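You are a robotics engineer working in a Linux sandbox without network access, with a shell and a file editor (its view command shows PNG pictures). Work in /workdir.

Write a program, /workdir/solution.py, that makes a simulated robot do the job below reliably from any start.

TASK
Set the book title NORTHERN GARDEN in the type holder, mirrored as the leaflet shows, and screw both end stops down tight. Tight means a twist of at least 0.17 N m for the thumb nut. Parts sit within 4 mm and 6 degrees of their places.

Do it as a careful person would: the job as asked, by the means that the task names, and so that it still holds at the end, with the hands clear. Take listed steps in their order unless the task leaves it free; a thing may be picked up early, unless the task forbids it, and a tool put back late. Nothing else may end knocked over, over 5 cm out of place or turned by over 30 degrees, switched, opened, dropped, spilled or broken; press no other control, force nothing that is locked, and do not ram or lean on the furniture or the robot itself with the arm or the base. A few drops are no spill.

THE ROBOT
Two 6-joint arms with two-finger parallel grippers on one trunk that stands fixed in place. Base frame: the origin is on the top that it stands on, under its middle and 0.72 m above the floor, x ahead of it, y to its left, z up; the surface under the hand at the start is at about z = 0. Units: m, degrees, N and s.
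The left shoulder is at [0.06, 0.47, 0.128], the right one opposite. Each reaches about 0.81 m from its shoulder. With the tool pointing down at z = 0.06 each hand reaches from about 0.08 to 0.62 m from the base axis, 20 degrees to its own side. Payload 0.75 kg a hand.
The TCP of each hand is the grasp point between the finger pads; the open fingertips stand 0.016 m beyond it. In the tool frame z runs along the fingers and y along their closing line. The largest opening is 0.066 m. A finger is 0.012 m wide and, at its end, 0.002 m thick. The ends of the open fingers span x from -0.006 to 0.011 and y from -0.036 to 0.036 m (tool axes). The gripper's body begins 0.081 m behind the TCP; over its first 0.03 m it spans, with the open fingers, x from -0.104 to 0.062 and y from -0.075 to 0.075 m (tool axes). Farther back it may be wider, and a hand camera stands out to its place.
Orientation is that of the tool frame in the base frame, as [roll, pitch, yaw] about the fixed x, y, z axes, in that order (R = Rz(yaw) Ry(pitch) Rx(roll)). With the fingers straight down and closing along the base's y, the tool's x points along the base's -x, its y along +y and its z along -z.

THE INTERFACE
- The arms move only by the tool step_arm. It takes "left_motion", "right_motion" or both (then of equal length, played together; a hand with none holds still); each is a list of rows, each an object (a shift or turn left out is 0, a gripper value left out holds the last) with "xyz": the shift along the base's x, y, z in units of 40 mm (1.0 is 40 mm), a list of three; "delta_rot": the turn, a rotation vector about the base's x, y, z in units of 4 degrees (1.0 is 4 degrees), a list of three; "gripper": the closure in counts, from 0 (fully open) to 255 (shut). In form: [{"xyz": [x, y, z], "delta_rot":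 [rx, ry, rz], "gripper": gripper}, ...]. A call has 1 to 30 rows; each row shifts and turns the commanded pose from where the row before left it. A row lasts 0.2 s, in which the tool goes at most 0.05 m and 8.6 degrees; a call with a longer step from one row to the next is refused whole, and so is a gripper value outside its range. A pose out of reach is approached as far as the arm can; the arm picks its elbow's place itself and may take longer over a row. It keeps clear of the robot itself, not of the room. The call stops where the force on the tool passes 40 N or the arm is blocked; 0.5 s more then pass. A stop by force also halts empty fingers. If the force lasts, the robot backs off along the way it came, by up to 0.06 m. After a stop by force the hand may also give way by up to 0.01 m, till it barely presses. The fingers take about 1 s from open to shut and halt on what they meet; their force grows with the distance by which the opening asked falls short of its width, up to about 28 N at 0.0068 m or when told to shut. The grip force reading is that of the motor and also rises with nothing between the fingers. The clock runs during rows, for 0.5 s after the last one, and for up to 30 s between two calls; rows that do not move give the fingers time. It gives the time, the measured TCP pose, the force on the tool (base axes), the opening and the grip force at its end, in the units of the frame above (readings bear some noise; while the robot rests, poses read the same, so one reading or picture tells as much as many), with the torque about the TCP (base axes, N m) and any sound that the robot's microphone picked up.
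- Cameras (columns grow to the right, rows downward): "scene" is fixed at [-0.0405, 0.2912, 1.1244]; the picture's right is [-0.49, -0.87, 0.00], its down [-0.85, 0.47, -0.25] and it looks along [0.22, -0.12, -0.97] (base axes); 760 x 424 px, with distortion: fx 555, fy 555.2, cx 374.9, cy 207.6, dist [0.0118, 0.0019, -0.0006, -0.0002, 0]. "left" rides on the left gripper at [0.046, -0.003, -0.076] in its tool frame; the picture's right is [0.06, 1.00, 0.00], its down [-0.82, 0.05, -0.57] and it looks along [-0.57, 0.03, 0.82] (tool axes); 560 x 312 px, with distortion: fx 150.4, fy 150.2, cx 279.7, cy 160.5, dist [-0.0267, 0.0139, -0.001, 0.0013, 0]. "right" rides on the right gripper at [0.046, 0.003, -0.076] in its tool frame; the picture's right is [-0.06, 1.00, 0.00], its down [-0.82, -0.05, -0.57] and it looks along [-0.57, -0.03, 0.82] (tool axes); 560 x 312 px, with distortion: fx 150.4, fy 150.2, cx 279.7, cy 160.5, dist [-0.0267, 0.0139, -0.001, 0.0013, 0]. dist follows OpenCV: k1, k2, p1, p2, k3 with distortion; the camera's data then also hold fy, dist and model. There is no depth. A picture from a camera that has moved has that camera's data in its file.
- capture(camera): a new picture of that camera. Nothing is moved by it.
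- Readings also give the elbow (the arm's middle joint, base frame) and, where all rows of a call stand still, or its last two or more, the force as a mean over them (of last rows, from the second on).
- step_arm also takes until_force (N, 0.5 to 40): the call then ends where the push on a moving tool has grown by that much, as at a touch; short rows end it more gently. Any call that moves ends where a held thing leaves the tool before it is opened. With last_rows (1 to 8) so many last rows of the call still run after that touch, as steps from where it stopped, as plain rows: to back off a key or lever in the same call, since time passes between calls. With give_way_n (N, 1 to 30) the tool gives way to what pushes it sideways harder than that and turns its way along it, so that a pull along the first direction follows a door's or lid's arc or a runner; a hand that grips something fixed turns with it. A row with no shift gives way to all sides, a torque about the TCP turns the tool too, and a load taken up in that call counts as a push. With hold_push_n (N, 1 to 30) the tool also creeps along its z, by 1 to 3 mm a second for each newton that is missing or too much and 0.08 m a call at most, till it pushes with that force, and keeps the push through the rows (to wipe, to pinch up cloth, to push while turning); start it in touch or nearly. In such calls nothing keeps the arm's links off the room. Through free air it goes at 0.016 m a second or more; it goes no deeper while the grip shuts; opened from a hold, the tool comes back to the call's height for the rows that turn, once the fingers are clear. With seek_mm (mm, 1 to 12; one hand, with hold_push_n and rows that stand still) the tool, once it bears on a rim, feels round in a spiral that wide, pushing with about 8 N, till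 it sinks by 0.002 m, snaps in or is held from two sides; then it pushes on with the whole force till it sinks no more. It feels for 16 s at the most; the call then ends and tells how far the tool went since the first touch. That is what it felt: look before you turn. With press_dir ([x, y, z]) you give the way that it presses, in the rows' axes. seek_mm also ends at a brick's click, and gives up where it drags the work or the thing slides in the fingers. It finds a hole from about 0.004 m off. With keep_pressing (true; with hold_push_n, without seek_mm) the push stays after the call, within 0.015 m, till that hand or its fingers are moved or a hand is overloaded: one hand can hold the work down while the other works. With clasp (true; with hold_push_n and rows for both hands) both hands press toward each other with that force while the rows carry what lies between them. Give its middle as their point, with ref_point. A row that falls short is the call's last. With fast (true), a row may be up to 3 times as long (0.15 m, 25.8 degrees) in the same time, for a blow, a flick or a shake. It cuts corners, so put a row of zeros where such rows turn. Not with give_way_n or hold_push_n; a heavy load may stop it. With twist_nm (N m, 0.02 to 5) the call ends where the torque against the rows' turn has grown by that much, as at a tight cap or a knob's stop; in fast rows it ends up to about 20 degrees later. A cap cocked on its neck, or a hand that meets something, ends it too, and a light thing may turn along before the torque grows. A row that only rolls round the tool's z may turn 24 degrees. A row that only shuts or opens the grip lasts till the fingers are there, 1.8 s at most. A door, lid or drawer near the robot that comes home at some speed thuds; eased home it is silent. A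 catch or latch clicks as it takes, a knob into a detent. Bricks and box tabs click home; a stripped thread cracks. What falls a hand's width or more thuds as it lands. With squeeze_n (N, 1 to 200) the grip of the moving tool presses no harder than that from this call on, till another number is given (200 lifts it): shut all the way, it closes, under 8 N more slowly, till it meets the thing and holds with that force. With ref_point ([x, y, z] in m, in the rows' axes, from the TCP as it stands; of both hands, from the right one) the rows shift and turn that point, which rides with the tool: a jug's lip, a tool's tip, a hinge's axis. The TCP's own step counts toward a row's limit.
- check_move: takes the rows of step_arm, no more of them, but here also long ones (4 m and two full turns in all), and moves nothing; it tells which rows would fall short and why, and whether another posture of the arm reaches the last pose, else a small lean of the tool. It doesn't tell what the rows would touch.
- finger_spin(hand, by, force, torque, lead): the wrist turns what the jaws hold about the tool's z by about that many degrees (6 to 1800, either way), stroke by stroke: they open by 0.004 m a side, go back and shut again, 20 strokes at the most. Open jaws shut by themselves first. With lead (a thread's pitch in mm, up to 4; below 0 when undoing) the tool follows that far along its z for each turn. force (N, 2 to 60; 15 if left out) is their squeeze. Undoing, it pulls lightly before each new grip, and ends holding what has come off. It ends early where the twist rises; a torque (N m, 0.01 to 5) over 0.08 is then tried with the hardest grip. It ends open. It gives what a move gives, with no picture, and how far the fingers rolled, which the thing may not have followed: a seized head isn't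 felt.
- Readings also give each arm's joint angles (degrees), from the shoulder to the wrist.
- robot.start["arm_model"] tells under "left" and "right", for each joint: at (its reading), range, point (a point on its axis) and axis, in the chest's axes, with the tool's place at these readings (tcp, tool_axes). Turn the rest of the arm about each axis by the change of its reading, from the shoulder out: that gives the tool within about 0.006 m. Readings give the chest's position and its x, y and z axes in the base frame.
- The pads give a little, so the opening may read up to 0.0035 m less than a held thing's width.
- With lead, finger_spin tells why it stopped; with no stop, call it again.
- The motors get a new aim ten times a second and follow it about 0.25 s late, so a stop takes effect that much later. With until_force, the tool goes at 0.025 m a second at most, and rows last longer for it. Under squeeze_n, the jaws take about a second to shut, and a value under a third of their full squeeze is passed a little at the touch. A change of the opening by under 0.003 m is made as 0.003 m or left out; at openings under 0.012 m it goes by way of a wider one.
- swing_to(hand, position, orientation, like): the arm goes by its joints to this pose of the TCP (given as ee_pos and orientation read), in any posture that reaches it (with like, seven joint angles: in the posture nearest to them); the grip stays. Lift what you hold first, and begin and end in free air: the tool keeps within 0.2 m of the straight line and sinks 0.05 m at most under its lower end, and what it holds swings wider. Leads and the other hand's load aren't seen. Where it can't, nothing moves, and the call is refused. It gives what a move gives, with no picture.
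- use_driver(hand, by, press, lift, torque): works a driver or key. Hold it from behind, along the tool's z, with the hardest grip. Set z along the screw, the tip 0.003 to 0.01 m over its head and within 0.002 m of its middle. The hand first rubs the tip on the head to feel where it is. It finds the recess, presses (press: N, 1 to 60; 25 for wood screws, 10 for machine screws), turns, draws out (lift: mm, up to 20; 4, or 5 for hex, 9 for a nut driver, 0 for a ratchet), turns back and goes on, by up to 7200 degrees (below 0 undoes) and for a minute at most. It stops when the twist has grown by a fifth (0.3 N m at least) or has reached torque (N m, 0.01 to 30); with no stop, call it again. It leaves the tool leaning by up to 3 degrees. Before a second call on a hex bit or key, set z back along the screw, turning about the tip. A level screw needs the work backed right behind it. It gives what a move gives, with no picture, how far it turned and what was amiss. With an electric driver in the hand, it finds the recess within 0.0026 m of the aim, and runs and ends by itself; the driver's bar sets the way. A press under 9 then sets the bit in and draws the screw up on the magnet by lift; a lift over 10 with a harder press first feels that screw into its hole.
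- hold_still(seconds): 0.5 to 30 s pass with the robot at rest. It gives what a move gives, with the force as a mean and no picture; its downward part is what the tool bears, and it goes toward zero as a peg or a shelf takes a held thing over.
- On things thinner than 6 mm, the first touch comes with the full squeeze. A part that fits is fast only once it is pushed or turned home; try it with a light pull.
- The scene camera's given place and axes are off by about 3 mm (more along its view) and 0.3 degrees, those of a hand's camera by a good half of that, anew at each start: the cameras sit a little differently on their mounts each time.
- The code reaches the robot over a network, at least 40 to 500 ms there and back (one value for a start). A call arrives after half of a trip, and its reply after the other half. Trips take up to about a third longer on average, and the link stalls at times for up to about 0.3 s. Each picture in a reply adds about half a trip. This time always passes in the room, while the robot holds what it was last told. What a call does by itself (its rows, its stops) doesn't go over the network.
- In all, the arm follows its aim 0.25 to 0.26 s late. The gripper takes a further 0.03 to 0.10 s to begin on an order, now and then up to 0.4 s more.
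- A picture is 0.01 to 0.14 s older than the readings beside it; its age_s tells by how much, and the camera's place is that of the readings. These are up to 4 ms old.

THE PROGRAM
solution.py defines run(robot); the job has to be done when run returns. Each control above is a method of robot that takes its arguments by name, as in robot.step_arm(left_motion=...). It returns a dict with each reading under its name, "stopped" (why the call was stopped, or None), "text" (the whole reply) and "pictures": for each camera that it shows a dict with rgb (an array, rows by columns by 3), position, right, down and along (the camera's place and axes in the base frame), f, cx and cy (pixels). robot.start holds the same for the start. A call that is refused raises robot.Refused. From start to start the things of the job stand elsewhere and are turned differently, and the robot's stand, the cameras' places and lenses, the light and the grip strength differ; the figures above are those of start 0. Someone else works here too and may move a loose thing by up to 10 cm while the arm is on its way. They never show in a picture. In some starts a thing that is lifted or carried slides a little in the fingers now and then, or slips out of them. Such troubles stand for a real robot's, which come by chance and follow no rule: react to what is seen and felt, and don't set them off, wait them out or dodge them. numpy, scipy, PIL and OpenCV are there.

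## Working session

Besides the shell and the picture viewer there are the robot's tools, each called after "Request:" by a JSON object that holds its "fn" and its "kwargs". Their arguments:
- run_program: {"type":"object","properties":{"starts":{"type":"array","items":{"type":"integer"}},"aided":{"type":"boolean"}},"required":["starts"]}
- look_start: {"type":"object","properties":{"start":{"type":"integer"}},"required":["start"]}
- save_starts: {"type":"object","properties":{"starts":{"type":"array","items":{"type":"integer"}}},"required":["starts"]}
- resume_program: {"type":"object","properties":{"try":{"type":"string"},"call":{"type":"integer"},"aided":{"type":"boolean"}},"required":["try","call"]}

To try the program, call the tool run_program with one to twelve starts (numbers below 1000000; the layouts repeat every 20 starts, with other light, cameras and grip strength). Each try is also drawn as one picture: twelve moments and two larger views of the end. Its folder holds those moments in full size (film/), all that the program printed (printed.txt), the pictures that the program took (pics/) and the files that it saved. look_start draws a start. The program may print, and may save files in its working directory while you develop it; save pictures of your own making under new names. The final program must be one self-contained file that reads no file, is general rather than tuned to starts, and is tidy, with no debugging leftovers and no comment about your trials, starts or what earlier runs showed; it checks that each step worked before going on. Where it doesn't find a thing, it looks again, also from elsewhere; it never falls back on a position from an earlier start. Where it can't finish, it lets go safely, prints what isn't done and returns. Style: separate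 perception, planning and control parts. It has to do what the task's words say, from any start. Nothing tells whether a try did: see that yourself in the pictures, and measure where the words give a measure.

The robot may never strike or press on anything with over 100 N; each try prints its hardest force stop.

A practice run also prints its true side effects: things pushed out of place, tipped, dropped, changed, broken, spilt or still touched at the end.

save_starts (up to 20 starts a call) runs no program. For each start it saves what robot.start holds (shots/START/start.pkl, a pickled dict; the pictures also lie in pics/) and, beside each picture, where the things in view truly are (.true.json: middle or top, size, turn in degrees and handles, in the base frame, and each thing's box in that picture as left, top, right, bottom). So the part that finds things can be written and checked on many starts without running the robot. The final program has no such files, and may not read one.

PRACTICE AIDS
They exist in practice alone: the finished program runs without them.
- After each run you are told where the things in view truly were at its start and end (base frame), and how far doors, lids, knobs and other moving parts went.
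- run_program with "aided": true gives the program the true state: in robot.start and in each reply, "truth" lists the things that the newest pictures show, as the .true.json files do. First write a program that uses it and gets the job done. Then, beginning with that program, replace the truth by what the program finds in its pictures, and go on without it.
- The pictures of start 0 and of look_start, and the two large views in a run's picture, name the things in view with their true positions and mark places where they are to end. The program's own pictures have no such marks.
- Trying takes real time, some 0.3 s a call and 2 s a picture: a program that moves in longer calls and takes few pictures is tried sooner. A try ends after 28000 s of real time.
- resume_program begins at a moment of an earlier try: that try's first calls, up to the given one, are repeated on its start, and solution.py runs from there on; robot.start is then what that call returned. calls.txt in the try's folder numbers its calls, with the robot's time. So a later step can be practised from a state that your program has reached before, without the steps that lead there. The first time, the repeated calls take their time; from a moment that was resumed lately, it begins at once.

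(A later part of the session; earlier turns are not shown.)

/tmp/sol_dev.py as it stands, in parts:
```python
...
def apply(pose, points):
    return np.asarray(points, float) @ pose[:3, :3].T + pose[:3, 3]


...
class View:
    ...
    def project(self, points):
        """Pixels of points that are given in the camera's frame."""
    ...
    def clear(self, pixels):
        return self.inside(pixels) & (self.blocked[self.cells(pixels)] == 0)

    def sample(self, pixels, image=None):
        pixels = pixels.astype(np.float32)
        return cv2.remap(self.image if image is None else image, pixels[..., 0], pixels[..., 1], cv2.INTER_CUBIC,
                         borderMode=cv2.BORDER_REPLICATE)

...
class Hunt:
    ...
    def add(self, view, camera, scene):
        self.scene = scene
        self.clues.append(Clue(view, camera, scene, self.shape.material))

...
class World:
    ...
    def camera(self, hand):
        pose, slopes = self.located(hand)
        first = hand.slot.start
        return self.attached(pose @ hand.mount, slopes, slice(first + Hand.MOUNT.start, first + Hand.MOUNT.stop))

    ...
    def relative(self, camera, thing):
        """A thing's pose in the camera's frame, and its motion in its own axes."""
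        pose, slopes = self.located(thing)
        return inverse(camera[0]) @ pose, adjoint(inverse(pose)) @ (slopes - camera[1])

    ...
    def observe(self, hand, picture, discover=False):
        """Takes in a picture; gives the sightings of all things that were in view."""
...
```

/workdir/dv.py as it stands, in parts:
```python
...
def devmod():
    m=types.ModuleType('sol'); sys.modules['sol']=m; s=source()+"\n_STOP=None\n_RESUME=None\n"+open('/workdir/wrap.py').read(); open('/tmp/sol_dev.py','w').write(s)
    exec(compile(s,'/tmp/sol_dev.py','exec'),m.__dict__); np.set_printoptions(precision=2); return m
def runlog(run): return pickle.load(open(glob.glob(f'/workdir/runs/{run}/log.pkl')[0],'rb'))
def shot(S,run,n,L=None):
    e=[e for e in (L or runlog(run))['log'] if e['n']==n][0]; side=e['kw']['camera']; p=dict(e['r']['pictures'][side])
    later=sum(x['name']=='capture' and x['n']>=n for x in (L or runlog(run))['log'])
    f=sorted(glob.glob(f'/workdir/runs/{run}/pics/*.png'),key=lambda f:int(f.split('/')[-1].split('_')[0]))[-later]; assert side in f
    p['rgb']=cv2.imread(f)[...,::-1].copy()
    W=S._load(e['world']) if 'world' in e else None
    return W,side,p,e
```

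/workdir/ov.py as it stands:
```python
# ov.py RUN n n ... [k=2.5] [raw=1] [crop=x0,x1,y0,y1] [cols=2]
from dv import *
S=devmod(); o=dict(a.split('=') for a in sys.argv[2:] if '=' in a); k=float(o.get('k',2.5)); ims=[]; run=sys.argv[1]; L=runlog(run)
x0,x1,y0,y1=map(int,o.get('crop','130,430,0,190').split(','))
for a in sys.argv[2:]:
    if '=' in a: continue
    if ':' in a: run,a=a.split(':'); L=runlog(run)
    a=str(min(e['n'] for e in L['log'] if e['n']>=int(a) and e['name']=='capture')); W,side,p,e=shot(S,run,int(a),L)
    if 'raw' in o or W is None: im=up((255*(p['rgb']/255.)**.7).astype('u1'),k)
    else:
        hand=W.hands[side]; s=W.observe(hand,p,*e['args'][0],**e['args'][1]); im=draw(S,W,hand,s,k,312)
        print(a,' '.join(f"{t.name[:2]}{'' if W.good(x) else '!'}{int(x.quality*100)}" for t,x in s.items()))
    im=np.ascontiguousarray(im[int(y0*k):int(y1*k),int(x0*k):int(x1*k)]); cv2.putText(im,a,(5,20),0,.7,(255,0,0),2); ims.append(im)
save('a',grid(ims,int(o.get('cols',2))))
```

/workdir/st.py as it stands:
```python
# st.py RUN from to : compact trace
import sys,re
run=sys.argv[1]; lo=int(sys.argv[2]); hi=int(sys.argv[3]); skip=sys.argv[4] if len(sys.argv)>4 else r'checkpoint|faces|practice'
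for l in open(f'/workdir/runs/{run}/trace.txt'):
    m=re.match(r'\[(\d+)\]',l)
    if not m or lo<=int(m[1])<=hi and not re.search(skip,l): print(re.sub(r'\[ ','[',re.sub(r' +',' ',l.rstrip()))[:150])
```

```bash
cd /workdir; python st.py 025_start45 340 420 | tail -42; python - <<'EOF'
from dv import *
L=runlog('025_start45')
for e in L['log']:
    if 386<=e['n']<=400 or 424<=e['n']<=427:
        r=e['r']; kw=e['kw']
        if e['name']=='step_arm':
            rows=kw.get('left_motion') or kw.get('right_motion'); side='left' if 'left_motion' in kw else 'right'
            print(e['n'],side,len(rows),np.sum([x.get('xyz',[0,0,0]) for x in rows],0)*40,np.sum([x.get('delta_rot',[0,0,0]) for x in rows],0)*4,r[side+'_joint angles'],r['stopped'], r['text'][:0])
for e in L['log']:
    if e['n'] in (422,): print(e['r']['text'])
EOF
```

```text
[343] aimed [0.5 0.4 24.3 -4. -0.4 0.2] [0.7 3.8 -0.7]
[344] pushed [0.4 1.6 18.2 -3.9 0.1 0.1] [0.4 0.2 13.3]
[345] look ho0.70 st0.83 [0. -0.8 -1.2 -0.9 2. -0.4]
[346] pushed [0.3 -0.4 3.6 -1.1 0.4 0. ] [-1.4 -2.7 -0.1]
[347] look ho0.72 st0.69 [0.3 -0.8 -2.1 -0.4 4.3 -0.1]
[348] pushed [0.4 -0.5 -0.1 -0.1 0.4 -0.2] [0. 2.9 8.3]
[351] left [0.2 0.8 -0.3 -0. 0. -0.4] [-0.1 -0.8 -3.8]
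[351] quality 0.70 [228.1 16.5] 0.33
[351] --- nut left [335.9 -37.7]
[354] see 0.97
[355] grasp [-0.3 -0.3 1. 0.1 0.2 -0.1] [4.1 -8.2 -0.7]
[356] width 23.80 24.50
[358] look ho0.62 nu0.84 [-0.4 0.8 0.1 0.2 1.3 0.3]
[361] look ho0.63 nu0.82 [-0.4 0.8 0. 0.1 1.5 0.5]
[362] aimed [0.3 0.1 6.4 -0.1 -0.1 -0.2] [-2. 3. -0.5]
[363] pushed [-0.4 -0.1 2.2 -0. 0.2 0.2] [-0.2 1.2 2.3]
[364] pushed [-0.4 0.1 -1.7 -0. 0.2 0.2] [0.8 1.4 12.3]
[368] nut [19.8 113.9 22.2] 0.92 0.69 [227.5 16.5]
[370] 0 [-2.5 0.1 2.3 3.1 1.3] [-4.1 2. -9.1] 0.03 23.10
[373] 1 [-2.9 -0.4 2.7 3.5 0.7] [-5.6 2.1 -9.3] 0.08 23.10
[376] 2 [-2.2 -0.4 2.9 3.8 -0.7] [-5.4 -1.2 -8.3] 0.08 23.10
[378] nut [19.8 113.8 21.3] 0.84 0.60 [227.8 16.8]
[380] 3 [-0.1 -0.3 3.7 4.9 -2.5] [-5.8 -3.6 -0.8] 0.03 23.80
[383] 4 [2.3 -1.3 4. 4.9 -2.9] [-4.4 -4.2 -6.8] 0.10 23.10
[386] 5 [4.4 -2.4 4.8 5.2 -3.2] [-4.8 -2.4 -2.1] 0.05 23.10
[388] nut [19.5 114.1 21.3] 0.86 0.67 [229.4 19.8]
[390] 6 [1. -0.7 3.7 5.5 -4.2] [-5.5 -4. -2.3] 0.04 23.10
[393] 7 [4.1 -0.9 4. 5.8 -5. ] [-5. -5.8 -5.2] 0.06 23.40
[396] 8 [4.4 -0.6 3.7 6. -6.1] [-5.5 -6.2 -0.4] 0.08 23.10
[398] nut [19.6 113.8 20.7] 0.85 0.68 [232.2 21.3]
[400] 9 [6.2 -2.6 3.2 6. -5.8] [-3.2 -5.9 -4.2] 0.10 23.40
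[403] 10 [4.3 -2.7 2.7 6.5 -6.6] [-5.2 -6.6 -2.4] 0.09 23.40
[406] 11 [7. -2.4 3.2 6.4 -6.9] [-4.6 -6.3 -0.6] 0.06 23.40
[408] nut [19.7 113.7 20.9] 0.82 0.74 [234.5 24.7]
[410] 12 [6.3 -2.4 3.1 6.7 -7.3] [-4.1 -5.2 -3.3] 0.14 23.40
[413] 13 [5.2 -2.4 2. 6.9 -8.2] [-2.7 -8.4 -0.7] 0.02 23.40
[416] 14 [9.6 -2.9 2.6 7. -8.6] [-4.9 -5.8 -2.4] 0.12 23.40
[418] nut [19.8 113.5 20.1] 0.83 0.75 [237.8 28.8]
[420] 15 [4.8 -1.3 1.2 6.7 -9.1] [-4. -6.7 -0.4] 0.12 23.40
386 left 14 [-0.05 -0.04 -0.5 ] [ -9.66  -7.16 -99.27] [56.9, 13.4, 0.0, 107.1, 9.7, 60.9, 74.2] None 
387 left 7 [0. 0. 0.] [ 11.37   8.58 118.31] [56.8, 13.3, 0.0, 107.3, 8.7, 60.4, 175.1] None 
389 left 6 [-5.42 -0.33 -5.51] [ 3.29 -2.37 17.8 ] [56.8, 13.3, 0.0, 107.4, 8.6, 60.2, 175.1] None 
390 left 14 [-0.05 -0.04 -0.5 ] [-10.23  -8.19 -99.14] [56.5, 13.2, 0.0, 107.5, 10.5, 60.4, 74.4] None 
391 left 7 [0. 0. 0.] [ 11.88   9.66 116.44] [56.5, 13.2, 0.0, 107.7, 9.2, 60.3, 175.2] None 
392 left 6 [-5.45 -2.47 -5.13] [ 3.35 -2.83 17.2 ] [56.4, 13.2, 0.0, 107.7, 9.3, 60.1, 175.2] None 
393 left 14 [-0.05 -0.04 -0.5 ] [-10.95  -8.66 -99.02] [55.7, 13.1, 0.0, 107.8, 11.2, 60.0, 74.4] None 
394 left 7 [0. 0. 0.] [ 12.6   10.11 115.12] [55.9, 13.1, 0.0, 108.0, 10.0, 59.6, 174.8] None 
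395 left 6 [-7.13 -2.67 -4.95] [ 3.93 -3.14 16.57] [55.8, 13.1, 0.0, 108.0, 10.2, 59.5, 174.8] None 
396 left 14 [-0.06 -0.05 -0.49] [-11.59 -10.17 -98.8 ] [55.3, 12.9, 0.0, 108.3, 12.1, 59.2, 74.3] None 
397 left 7 [0. 0. 0.] [ 13.24  11.78 114.1 ] [55.4, 12.9, 0.0, 108.6, 10.6, 59.3, 174.8] None 
399 left 5 [-0.54 -9.49  1.52] [ 2.71 -4.55 15.07] [55.4, 12.9, 0.0, 108.6, 10.7, 59.3, 174.9] None 
400 left 14 [-0.06 -0.05 -0.49] [-12.   -10.46 -98.72] [54.3, 12.9, 0.0, 108.5, 12.3, 59.2, 74.5] None 
424 left 6 [0. 0. 0.] [ 14.27  16.99 104.51] [51.7, 12.2, 0.0, 110.8, 14.7, 56.8, 174.2] None 
425 left 5 [ -2.31 -12.07   4.86] [ 5.06 -6.92  8.53] [51.7, 12.2, 0.0, 110.8, 14.7, 56.7, 175.1] None 
426 left 14 [-0.07 -0.08 -0.49] [-13.92 -16.61 -97.62] [50.5, 12.1, 0.0, 110.9, 16.6, 56.1, 73.9] None 
427 left 6 [0. 0. 0.] [ 14.69  17.7  103.93] [51.3, 12.0, 0.0, 111.2, 15.0, 56.4, 174.3] None 
time: 961.4
left_ee_pos: [0.2597, 0.1463, 0.0511]
left_orientation: [168.2, -0.6, -49.6]
left_ft_force: [-5.6, -3.4, -1.8]
left_ft_torque: [-0.01, -0.03, -0.04]
left_grip_width: 0.0322
left_finger_force: 2.6
left_joint angles: [52.2, 12.2, 0.0, 110.5, 14.1, 57.0, 174.8]
left_elbow: [0.1351, 0.374, 0.4092]
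left hand out of reach, approached as far as the arm can: row 1 (row 1: joint 6 at its end (1 is at the shoulder); short by 0.006 m and 6.0 degrees)
right_ee_pos: [0.2433, -0.3424, 0.2017]
right_orientation: [-176.8, -0.7, 178.9]
right_ft_force: [0.7, -1.1, 0.9]
right_ft_torque: [0.01, 0.03, 0.0]
right_grip_width: 0.0301
right_finger_force: 0.1
right_joint angles: [36.7, -23.8, 0.0, 118.7, -2.1, 87.7, 37.9]
right_elbow: [0.0059, -0.5101, 0.4271]
left joints allow a turn about the tool's z of: [350.0, 0.0]
chest position: [0.0001, -0.0001, 0.128]
chest axes: [[1.0, 0.0, 0.0], [0.0, 1.0, 0.0], [0.0, 0.0, 1.0]]
```

```bash
cd /workdir; python ov.py 025_start40 24 28 30 32 k=2 crop=100,460,0,230
```

```text
24 ho55 st52 A71 st65 nu85 nu88 fi74 fi89
28 nu94 nu88 fi97 fi69
30 ho65 nu96 nu93 fi69 fi80
32 ho76 fi!40 fi86
```

View /workdir/v/a.png

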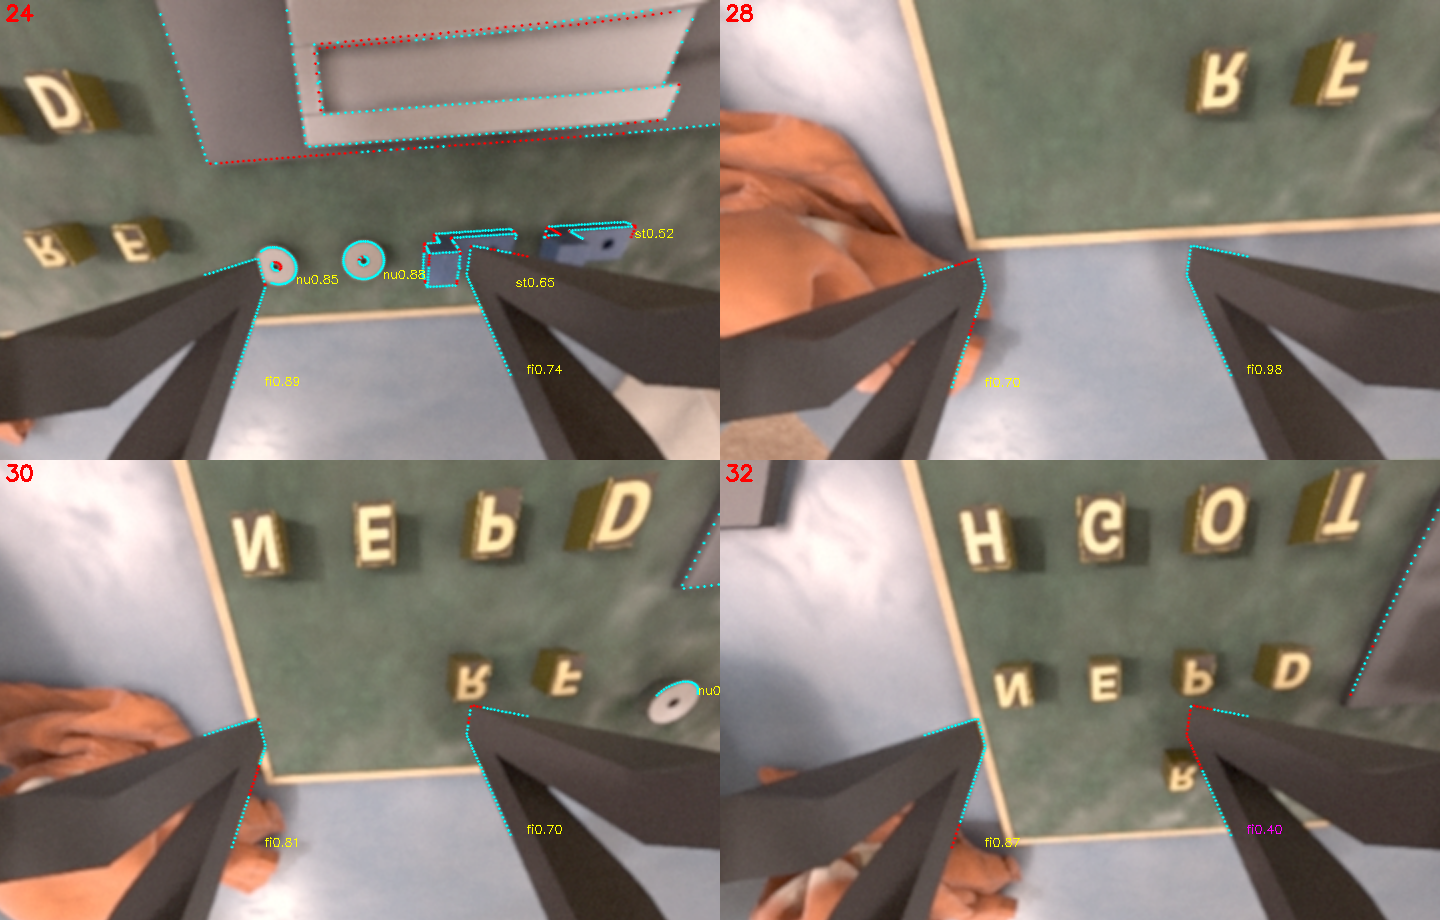

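```bash
cd /workdir; export OMP_NUM_THREADS=1 OPENBLAS_NUM_THREADS=1; cat > cc.py <<'EOF'
from dv import *
S=devmod()
seen=set()
for d in sorted(glob.glob('runs/0[12][0-9]_start*'),reverse=True):
    run=d[5:]; st=int(run.split('start')[1])
    if st in seen or run<'017': continue
    try: L=runlog(run)
    except Exception: continue
    if not L['log'] or L['log'][0]['n']!=1: continue
    seen.add(st); out=f'{st:3d}'
    for side in ('left','right'):
        ns=[e['n'] for e in L['log'] if e['name']=='capture' and e['kw']['camera']==side and 'world' in e][1:4]
        H=[];M=[];F=[]
        for n in ns:
            try:
                W,sd,p,e=shot(S,run,n,L); hand=W.hands[sd]; W.observe(hand,p)
            except Exception as x: continue
            if W.holder is None: continue
            V=W.view; rel=W.relative(W.camera(hand),W.holder)[0]
            def col(pts):
                px=V.project(S.apply(rel,pts)); return V.sample(px[None])[0][V.clear(px)]
            H.append(col([(x,y,S.ROW_RIM) for x in (-37,0,37) for y in range(-60,61,10)]))
            M.append(col([(x,y,0) for x in (-70,70,85) for y in range(-120,121,20)]))
            F.append(V.image[235:260,list(range(120,160))+list(range(400,440))].reshape(-1,3))
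        if not H: continue
        h,m,f=(np.median(np.concatenate(a),0) for a in (H,M,F))
        out+=f' | h {h[1]:3.0f} {h[0]/h[1]:.2f} {h[2]/h[1]:.2f}  m {m[1]:3.0f} {m[0]/m[1]:.2f} {m[2]/m[1]:.2f} -> {m[0]/m[1]/h[0]*h[1]:.2f} {m[2]/m[1]/h[2]*h[1]:.2f}  f {f[1]:3.0f} {f[0]/f[1]:.2f} {f[2]/f[1]:.2f}'
    print(out,flush=True)
EOF
python cc.py
```

```text
 49 | h 157 0.97 1.06  m  85 0.79 0.95 -> 0.82 0.90  f  56 0.97 1.04 | h 154 0.96 1.03  m 106 0.81 0.96 -> 0.85 0.93  f  64 0.96 1.03
 48 | h 160 0.97 1.03  m 110 0.82 0.93 -> 0.85 0.90  f  62 1.00 0.99
 47 | h 171 1.01 1.02  m 102 0.86 0.92 -> 0.85 0.90  f  67 1.02 1.00 | h 185 0.94 1.04  m 110 0.79 0.96 -> 0.84 0.92  f  60 0.94 1.04
 46 | h 179 0.97 1.06  m 101 0.81 0.95 -> 0.84 0.90  f  63 0.98 1.04 | h 167 0.98 1.06  m 108 0.84 0.99 -> 0.86 0.93  f  60 0.99 1.08
 45 | h 165 0.99 1.04  m  91 0.84 0.93 -> 0.84 0.89  f  56 1.01 1.01 | h 147 0.98 1.04  m  94 0.82 0.98 -> 0.84 0.94  f  47 0.98 1.05
 44 | h 181 0.95 1.02  m 104 0.80 0.94 -> 0.84 0.92  f  72 0.95 1.00 | h 179 0.99 0.99  m 116 0.86 0.91 -> 0.87 0.92  f  64 1.01 0.95
 43 | h 172 1.03 0.97  m 110 0.88 0.88 -> 0.86 0.91  f  56 1.05 0.94
 42 | h 143 0.99 1.01  m  76 0.83 0.92 -> 0.84 0.91  f  48 1.00 0.99 | h 177 1.00 1.00  m 108 0.85 0.92 -> 0.85 0.92  f  66 1.00 0.98
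 41 | h 179 0.99 0.98  m 101 0.82 0.89 -> 0.83 0.90  f  72 0.98 0.97 | h 186 1.00 0.95  m 117 0.85 0.89 -> 0.86 0.93  f  62 1.02 0.91
 40 | h 161 1.03 0.98  m 100 0.88 0.88 -> 0.86 0.90  f  61 1.05 0.95 | h 175 1.13 0.94  m  99 0.97 0.85 -> 0.86 0.91  f  58 1.20 0.86
 39 | h 134 1.01 1.03  m  85 0.83 0.93 -> 0.82 0.91  f  58 1.02 1.03 | h 160 1.00 1.04  m 103 0.84 0.94 -> 0.84 0.91  f  53 1.02 1.01
 38 | h 164 1.01 0.98  m  99 0.86 0.88 -> 0.85 0.89  f  56 1.04 0.92 | h 167 0.96 1.01  m 106 0.81 0.93 -> 0.85 0.92  f  65 0.96 0.98
 28 | h 160 0.94 1.01  m 100 0.78 0.93 -> 0.84 0.92  f  60 0.93 1.01
 26 | h 153 0.97 1.06  m  81 0.80 0.95 -> 0.82 0.90  f  55 0.98 1.04 | h 162 1.01 1.02  m 102 0.86 0.95 -> 0.85 0.93  f  59 1.02 1.02
 25 | h 176 0.97 1.03  m  94 0.82 0.90 -> 0.85 0.88  f  62 0.98 1.01 | h 175 0.99 1.03  m 112 0.85 0.94 -> 0.86 0.91  f  67 1.00 1.02
 24 | h 171 1.00 1.01  m 100 0.83 0.91 -> 0.83 0.90  f  70 1.00 0.99 | h 167 0.98 1.00  m 109 0.84 0.91 -> 0.86 0.92  f  52 1.01 0.96
 23 | h 139 0.95 1.03  m  92 0.80 0.96 -> 0.84 0.93  f  48 0.95 1.00
 22 | h 145 1.02 0.97  m  87 0.85 0.89 -> 0.83 0.91  f  61 1.02 0.96 | h 148 1.01 0.95  m 101 0.88 0.90 -> 0.87 0.94  f  52 1.06 0.92
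 21 | h 152 1.03 0.99  m  86 0.86 0.91 -> 0.84 0.92  f  56 1.04 0.98 | h 159 0.99 1.02  m 116 0.85 0.94 -> 0.86 0.92  f  65 1.00 1.01
 20 | h 167 1.01 0.99  m  97 0.86 0.88 -> 0.85 0.89  f  63 1.02 0.96 | h 152 1.00 0.98  m  97 0.83 0.90 -> 0.82 0.93  f  50 1.01 0.95
 37 | h 177 1.00 1.01  m  97 0.83 0.91 -> 0.83 0.90  f  62 1.01 0.98 | h 171 1.00 1.00  m 111 0.84 0.92 -> 0.84 0.92  f  59 1.01 0.99
 36 | h 211 0.99 1.01  m 112 0.84 0.92 -> 0.85 0.91  f  71 1.00 0.99 | h 184 1.00 1.00  m 127 0.85 0.93 -> 0.85 0.93  f  74 1.00 0.99
 35 | h 186 0.99 1.00  m 108 0.83 0.90 -> 0.84 0.90  f  76 1.00 0.98 | h 205 0.97 0.99  m 124 0.83 0.92 -> 0.86 0.93  f  77 0.98 0.98
 34 | h 147 1.02 0.99  m  77 0.83 0.90 -> 0.81 0.91  f  52 1.04 0.96 | h 154 1.03 0.99  m 108 0.86 0.92 -> 0.84 0.92  f  53 1.05 0.97
 33 | h 137 1.05 0.97  m  80 0.88 0.88 -> 0.83 0.91  f  56 1.07 0.94 | h 160 0.99 0.99  m 105 0.84 0.93 -> 0.85 0.94  f  72 1.00 1.01
 32 | h 163 1.01 0.98  m  94 0.85 0.89 -> 0.84 0.90  f  63 1.02 0.94 | h 171 0.91 1.05  m 112 0.76 0.97 -> 0.84 0.93  f  56 0.89 1.01
  6 | h 144 1.03 1.00  m  87 0.86 0.93 -> 0.83 0.92  f  59 1.05 0.99 | h 161 1.00 0.99  m 100 0.84 0.92 -> 0.84 0.93  f  56 1.01 0.97
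  5 | h 153 0.99 1.03  m  88 0.82 0.95 -> 0.83 0.92  f  57 1.00 1.02 | h 160 1.01 1.02  m 110 0.85 0.94 -> 0.84 0.93  f  59 1.03 1.02
  4 | h 170 1.04 0.97  m  91 0.89 0.87 -> 0.86 0.90  f  64 1.08 0.93 | h 178 1.02 0.95  m 113 0.88 0.88 -> 0.86 0.93  f  75 1.04 0.95
  3 | h 153 0.95 1.04  m  96 0.80 0.95 -> 0.84 0.92  f  53 0.95 1.02
  2 | h 174 1.00 1.00  m  99 0.84 0.92 -> 0.84 0.92  f  61 1.01 0.99 | h 191 1.00 1.00  m 132 0.85 0.93 -> 0.84 0.93  f  63 1.01 0.99
  1 | h 142 1.04 1.02  m  77 0.87 0.90 -> 0.84 0.89  f  52 1.06 0.98 | h 142 1.03 0.99  m 100 0.87 0.93 -> 0.85 0.93  f  50 1.05 0.99
 31 | h 151 0.98 1.00  m  83 0.83 0.90 -> 0.85 0.90  f  65 0.98 1.00 | h 156 0.99 0.99  m 108 0.82 0.92 -> 0.83 0.93  f  70 0.98 0.98
 30 | h 156 0.94 1.02  m  95 0.80 0.93 -> 0.85 0.91  f  58 0.94 1.02 | h 170 0.98 1.00  m 117 0.83 0.95 -> 0.84 0.94  f  59 0.98 0.99
 29 | h 164 0.98 1.02  m  89 0.81 0.91 -> 0.82 0.89  f  70 1.01 1.00 | h 163 1.00 1.02  m 111 0.85 0.92 -> 0.85 0.91  f  66 1.02 1.00
 27 | h 181 0.99 1.01  m 100 0.84 0.91 -> 0.85 0.89  f  68 1.00 0.98 | h 172 1.02 0.99  m 110 0.87 0.91 -> 0.85 0.92  f  71 1.03 0.97
  8
  7
 13
  0
```

```bash
cd /workdir; export OMP_NUM_THREADS=1 OPENBLAS_NUM_THREADS=1; cat > cc2.py <<'EOF'
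from dv import *
S=devmod()
for run,side in (('025_start40','right'),('025_start40','left'),('023_start32','right'),('025_start47','right')):
    L=runlog(run); out=''
    ns=[e['n'] for e in L['log'] if e['name']=='capture' and e['kw']['camera']==side and 'world' in e]
    for n in ns[:8]+ns[8::6][:5]:
        W,sd,p,e=shot(S,run,n,L); hand=W.hands[sd]; W.observe(hand,p); V=W.view
        h=np.full(3,np.nan)
        if W.holder is not None:
            px=V.project(S.apply(W.relative(W.camera(hand),W.holder)[0],[(x,y,S.ROW_RIM) for x in (-37,0,37) for y in range(-60,61,10)])); c=V.sample(px[None])[0][V.clear(px)]
            if len(c)>5: h=np.median(c,0)
        low=V.image[int(.72*312):].reshape(-1,3); g=low.sum(1); f=low[g<np.percentile(g,30)].mean(0)
        print(run,side,n,f'{hand.opening:.0f} h {h[1]:3.0f} {h[0]/h[1]:.2f} {h[2]/h[1]:.2f}  f {f[1]:3.0f} {f[0]/f[1]:.2f} {f[2]/f[1]:.2f}')
EOF
python cc2.py; ls runs/025_start40/pics | head -4
```

```text
025_start40 right 20 66 h 169 1.13 0.93  f  49 1.22 0.85
025_start40 right 22 66 h 181 1.13 0.94  f  48 1.23 0.85
025_start40 right 24 66 h 162 1.13 0.94  f  43 1.24 0.83
025_start40 right 26 66 h nan nan nan  f  47 1.24 0.85
025_start40 right 28 66 h nan nan nan  f  47 1.24 0.87
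025_start40 right 30 66 h nan nan nan  f  46 1.24 0.86
025_start40 right 32 66 h nan nan nan  f  42 1.26 0.86
025_start40 right 34 66 h nan nan nan  f  38 1.27 0.86
025_start40 right 36 66 h 192 1.11 0.97  f  44 1.24 0.84
025_start40 right 85 66 h nan nan nan  f  42 1.27 0.86
025_start40 right 98 66 h nan nan nan  f  48 1.24 0.84
025_start40 right 161 66 h 171 1.13 0.94  f  44 1.25 0.84
025_start40 right 173 66 h nan nan nan  f  41 1.26 0.85
025_start40 left 3 66 h 176 1.01 1.00  f  47 1.05 0.91
025_start40 left 5 66 h 161 1.03 0.98  f  49 1.06 0.92
025_start40 left 7 66 h nan nan nan  f  54 1.07 0.91
025_start40 left 9 66 h nan nan nan  f  48 1.06 0.93
025_start40 left 11 66 h nan nan nan  f  53 1.06 0.92
025_start40 left 13 66 h 220 1.00 1.00  f  53 1.06 0.91
025_start40 left 15 66 h 231 0.99 1.02  f  48 1.06 0.91
025_start40 left 17 66 h 199 1.00 1.01  f  46 1.03 0.91
025_start40 left 39 37 h nan nan nan  f  58 1.01 0.95
025_start40 left 60 66 h 174 1.02 0.99  f  48 1.05 0.92
025_start40 left 72 66 h nan nan nan  f  46 1.03 0.90
025_start40 left 121 66 h 204 1.00 1.01  f  45 1.05 0.92
025_start40 left 133 66 h 148 1.05 0.97  f  50 1.03 0.95
023_start32 right 20 66 h 174 0.90 1.06  f  48 0.87 1.05
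023_start32 right 22 66 h 174 0.90 1.05  f  46 0.88 1.05
023_start32 right 24 66 h 166 0.90 1.04  f  46 0.89 1.03
023_start32 right 26 66 h nan nan nan  f  44 0.89 1.04
023_start32 right 28 66 h nan nan nan  f  48 0.92 1.04
023_start32 right 30 66 h nan nan nan  f  46 0.90 1.05
023_start32 right 32 66 h nan nan nan  f  41 0.91 1.06
023_start32 right 34 66 h nan nan nan  f  46 0.91 1.05
023_start32 right 36 66 h 178 0.91 1.05  f  46 0.89 1.04
023_start32 right 54 31 h 213 0.89 1.06  f  57 0.87 1.05
023_start32 right 72 66 h 145 0.92 1.04  f  44 0.87 1.05
023_start32 right 130 37 h nan nan nan  f  52 0.85 1.04
023_start32 right 148 37 h nan nan nan  f  56 0.86 1.06
025_start47 right 20 66 h 173 0.94 1.05  f  43 0.95 0.97
025_start47 right 22 66 h 195 0.94 1.03  f  46 0.95 0.99
025_start47 right 24 66 h 169 0.94 1.03  f  41 0.96 0.97
025_start47 right 26 66 h nan nan nan  f  44 0.95 0.98
025_start47 right 28 66 h nan nan nan  f  46 0.95 0.99
025_start47 right 30 66 h nan nan nan  f  41 0.95 1.00
025_start47 right 32 66 h 227 0.93 1.04  f  43 0.98 1.00
025_start47 right 34 66 h 225 0.93 1.05  f  43 0.97 1.02
025_start47 right 36 66 h 184 0.94 1.04  f  41 0.96 0.99
025_start47 right 57 37 h nan nan nan  f  53 0.90 1.04
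025_start47 right 97 37 h nan nan nan  f  53 0.91 1.03
025_start47 right 122 20 h 162 0.96 1.02  f  53 0.94 1.03
025_start47 right 142 20 h 159 0.96 1.01  f  53 0.94 1.03
000_left.json
000_left.png
000_right.json
000_right.png
```

```bash
cd /workdir; grep -n TROUBLE runs/025_start42/trace.txt; n=$(grep -m1 "nose does not" runs/025_start42/trace.txt | sed 's/^\[\([0-9]*\)\].*/\1/'); python st.py 025_start42 $((n-22)) $((n+40)); echo ....; n=$(grep -m1 "lost the nut" runs/025_start42/trace.txt | sed 's/^\[\([0-9]*\)\].*/\1/'); python st.py 025_start42 $((n-25)) $((n+60))
```

```text
205:[295] TROUBLE sort 8 of the near row a part is not where it was
251:[359] TROUBLE the near end stop a stop's nose does not go into the row
367:[585] TROUBLE tightening the near nut the fingers have lost the nut
369:[592] TROUBLE setting on the near nut a nut has come off its stud
[338] left [-0.8 0.2 -0.4 0. -0. 0.6] [0.5 0.4 -3.4]
[338] quality 0.58 [218.1 13.5] -0.20
[338] --- stop right [325.3 38.5]
[341] see 0.83
[343] see 0.70
[344] grasp [-0.7 0.6 0.1 0.1 -0.3 -0. ] [0.4 1. 1.7]
[345] width 19.20 20.40
[348] look ho0.84 st0.83 [-0.6 -0.2 -0.1 0. -0.2 0.2]
[351] look ho0.77 st0.85 [-0.6 -0.2 -0.1 0. -0.2 0.2]
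[353] aimed [0.1 -0.2 24.3 -4.6 0.1 -0.2] [0.1 0.6 -1.2]
[354] pushed [-1. 0.1 18.7 -4.5 0.3 -0.1] [-0.1 -0.2 10.2]
[355] look ho0.75 st0.87 [-0.6 -0.1 -0.2 0. -0.4 0.1]
[356] pushed [-2.5 -2.4 15.8 -2.5 0.6 -0.2] [-3.2 -10.8 16.3]
[357] pushed [-2.7 -2.5 15.7 -2.7 0.8 -1.4] [-3.7 -9.7 16.3]
[358] pushed [-3.2 -2.3 15.4 -2.6 0.8 1.7] [-3. -11. 16.1]
[359] pushed [-2.8 -2.4 15.3 -2.6 0.5 -0.1] [-2.1 -7.8 15.4]
[359] TROUBLE the near end stop a stop's nose does not go into the row
[364] put [0.2 -0. -0.8 0.1 0.1 -0.3] [0.1 -0.1 2.8] 19.20
[368] --- search 'stop' [178.5 -196.9 10.3]
[376] candidate [179. -174.9 22.2] [-0. -0. 1.] 0.76 True
[384] fitted [178.7 -175. 22.2] [-0. 0. 1.] 0.73 True
[384] --- stop right [178.4 -201. ]
[386] see 0.77
[387] grasp [-0.1 -0. 0.2 -0.1 -0.1 0.4] [0.4 0.5 2.3]
[388] width 19.20 20.40
[390] look ho0.80 st0.83 [-2. -0. 0.5 -0.3 0.5 -0.8]
[392] look ho0.77 st0.84 [-2.1 -0. 0.6 -0.2 0.5 -0.8]
[394] aimed [0.2 0. 24.9 -4.2 -0.1 -0.2] [-0.5 -1. -1.6]
[395] pushed [-1.2 1.1 18.4 -4. 0.4 0.1] [-1.4 -0.8 8.6]
[396] look ho0.79 st0.83 [-2.1 0. 0.4 -0.2 1.6 -0.6]
[397] pushed [-1.4 -2.5 14.9 -2.2 0.4 -0.3] [-3. -8. 15.9]
[398] pushed [1.2 -1.7 4.9 -1.3 0.4 -1.6] [-2. -2.6 0.7]
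[399] look ho0.79 st0.60 [-2.1 -0.2 -0.6 0.8 5. -0.9]
....
[561] aimed [0.3 -0.4 6.2 -0.4 -0. 0.2] [0.8 2.4 -0.9]
[562] pushed [-0.6 -1.4 3.1 -0.3 0.1 -0.1] [-0.1 1.7 7.8]
[563] pushed [-0.3 -1. 2.1 -0.1 -0. -0.1] [-0.1 -1.9 15.8]
[566] look ho0.79 nu0.78 [-1.3 0.7 -1.7 -0.7 -5.7 1.9]
[567] aimed [0.3 0.2 7.5 -0.2 -0.2 -0. ] [-0.6 -5.5 -0.8]
[568] pushed [-0.6 -0.6 2.9 -0.2 0.1 0.1] [-1.1 -3.1 5.4]
[569] pushed [-0.7 -0.4 2.9 -0.1 0.2 0.1] [-2.2 -3.7 13.5]
[572] look ho0.79 nu0.77 [-1.4 0.7 -1.6 -0.5 -6.2 2.1]
[575] aimed [0.1 -0. 7.6 0.6 -0.2 -0.1] [-0.1 2.9 -0.9]
[576] pushed [-0.2 -0.7 2.6 0. 0.1 -0. ] [-0.7 -1. 1.8]
[577] pushed [-0.2 -1.1 1. 0.1 0.1 -0. ] [0.3 2.4 14.1]
[581] nut [-20.4 -113. 24.6] 0.25 0.71 [216.1 15. ]
[585] 0 [1. -2.1 2.4 -1.8 1.5] [0.7 2.9 1.1] 0.03 0.00
[585] TROUBLE tightening the near nut the fingers have lost the nut
[592] TROUBLE setting on the near nut a nut has come off its stud
[595] --- nut right [171.2 -158.5]
[597] see 0.91
[599] see 0.83
[600] grasp [-0.4 0.5 -0.1 -0.1 -0.2 -0.1] [0.3 0.7 3. ]
[601] width 23.20 24.50
[603] look ho0.79 nu0.81 [-1.2 -0.6 0.1 -0.5 1.4 -0. ]
[606] look ho0.81 nu0.81 [-1.4 -0.6 0.2 -0.8 1.1 -0.1]
[614] aimed [1.3 -0.3 7.7 0.3 -0.6 -0.1] [0.6 0.1 -0.5]
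[616] look ho0.78 nu0.80 [-1.5 -0.6 0.3 -1.1 0.8 -0.4]
[620] aimed [0.2 0. 6.1 0. -0.4 -0.1] [1.7 2.1 -0.3]
[621] pushed [-0.4 -3.1 3.9 -0.5 0.3 0. ] [-0.5 -1.8 9.1]
[622] pushed [-0.1 -1.8 3.1 -0.2 0.1 0. ] [-0.8 -2.2 14. ]
[625] look ho0.78 nu0.80 [-1.7 -0.5 -0.2 -0.6 -2.6 -0.5]
[626] aimed [-0.1 0.3 7.1 0.3 0.4 0.2] [-1.9 -4.8 -0.8]
[627] pushed [-0.2 -0.7 3.6 -0.2 0.1 0.2] [0.1 -0.7 11.7]
[628] pushed [0.1 -0.3 3. -0.1 0. 0.3] [-1. -2.1 11.5]
[631] look ho0.79 nu0.82 [-2.3 -0.5 -0.5 -0.2 -5.2 -0.8]
[633] aimed [-0. -0.8 7.9 0.4 0.3 -0.1] [0.9 0.2 0.1]
[634] pushed [-0.5 -1.2 3.5 -0.1 -0.1 -0.2] [-0.7 -3.7 8.4]
[635] pushed [-0.4 -0.7 3.2 0.1 -0.2 -0.1] [-1.8 -4.1 14.9]
[638] look ho0.77 nu0.81 [-2.6 -0.6 -0.5 -0.2 -6.8 -0.4]
[639] aimed [0.5 -0. 7.5 0.4 0.4 0. ] [-2.1 -5.3 -0.5]
[640] pushed [1. -0.4 2.8 -0. -0.3 -0. ] [0.2 -0.7 8.7]
[641] pushed [1. -0.4 2.7 0.1 -0.1 0.1] [-0.7 -1.4 13.7]
[644] look ho0.78 nu0.81 [-2.8 -0.6 -0.4 -0.3 -7.6 -0.1]
```

```bash
cd /workdir; python st.py 025_start42 540 560; echo ...; python st.py 025_start42 644 690 | head -32; python ov.py 025_start42 355 566 581 625 k=4 crop=190,370,20,170
```

```text
[541] grasp [-0.1 -1. 0.7 -0. 0.5 -0.2] [3. 3.4 0.6]
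[542] width 23.80 24.50
[544] look ho0.81 nu0.82 [-0.8 0.7 -0.2 -0.6 0.9 0.8]
[547] look ho0.88 nu0.81 [-0.8 0.7 -0.3 -0.9 0.6 1.4]
[551] aimed [0.3 -0.1 6.8 -0.1 0.1 0. ] [0.4 -0.3 -1.9]
[552] pushed [-0.1 -1.4 3.4 -0.4 -0. 0. ] [-0.8 0.1 14.5]
[553] pushed [0.2 -0.9 2.1 -0.1 -0.1 0. ] [-1.1 -2.2 14.1]
[556] look ho0.85 nu0.79 [-1. 0.7 -1.1 -0.8 -2.9 1.8]
...
[644] look ho0.78 nu0.81 [-2.8 -0.6 -0.4 -0.3 -7.6 -0.1]
[652] aimed [-0.9 0.1 7.7 1. 0.2 0.5] [0.9 2.5 -0.3]
[653] pushed [-0.2 0.6 2.7 0.2 -0.3 -0.1] [-1.2 -6. -0.9]
[654] pushed [-0.8 1. 0.4 0.4 -0.3 -0.1] [-0.4 3.4 2.7]
[658] nut [-20.3 -113.1 23.3] 0.74 0.74 [216.1 15. ]
[661] 0 [-2.5 -1.6 -0.9 -0.8 0.5] [-3.1 -4.1 4.4] 0.02 23.40
[667] 1 [-3.4 -1.4 -2. -0.9 0.2] [-0.4 4.7 -0.5] 0.11 23.40
[673] 2 [-1.8 -1.4 -0.5 -1. 0.6] [-1.6 -0.5 4. ] 0.07 23.20
[675] nut [-20. -113.4 23. ] 0.78 0.66 [216. 14.9]
[677] 3 [-1.4 -1.8 -0.3 -2.2 0.7] [0.6 5.7 -0.6] 0.06 23.80
[680] 4 [-2.1 -1.5 -0.2 -1.8 0.8] [-2.4 0.7 0. ] 0.03 23.60
[682] 5 [-3.1 -1.5 -0.1 -1.7 0.6] [-2.8 0.6 0.4] 0.08 23.20
[684] nut [-19.9 -113.3 22.2] 0.84 0.60 [216.3 15.3]
[686] 6 [-2.7 -1.3 0.4 -2.4 0.9] [-0.9 1.4 -1.2] 0.04 23.20
[688] 7 [-1.5 -1.4 0.6 -2.6 1.3] [0.3 1.6 -1.8] 0.07 23.80
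[690] 8 [-2.2 -1.1 1.3 -2.6 1.1] [-1.1 -0.5 -3.7] 0.06 23.40
355 ho75 st87 A94 nu75 G91
566 ho78 nu77 F93 G90  86 st74
581 ho70 nu!24 fi87 fi!30
625 ho77 F62 G94  70 st72 nu80
```

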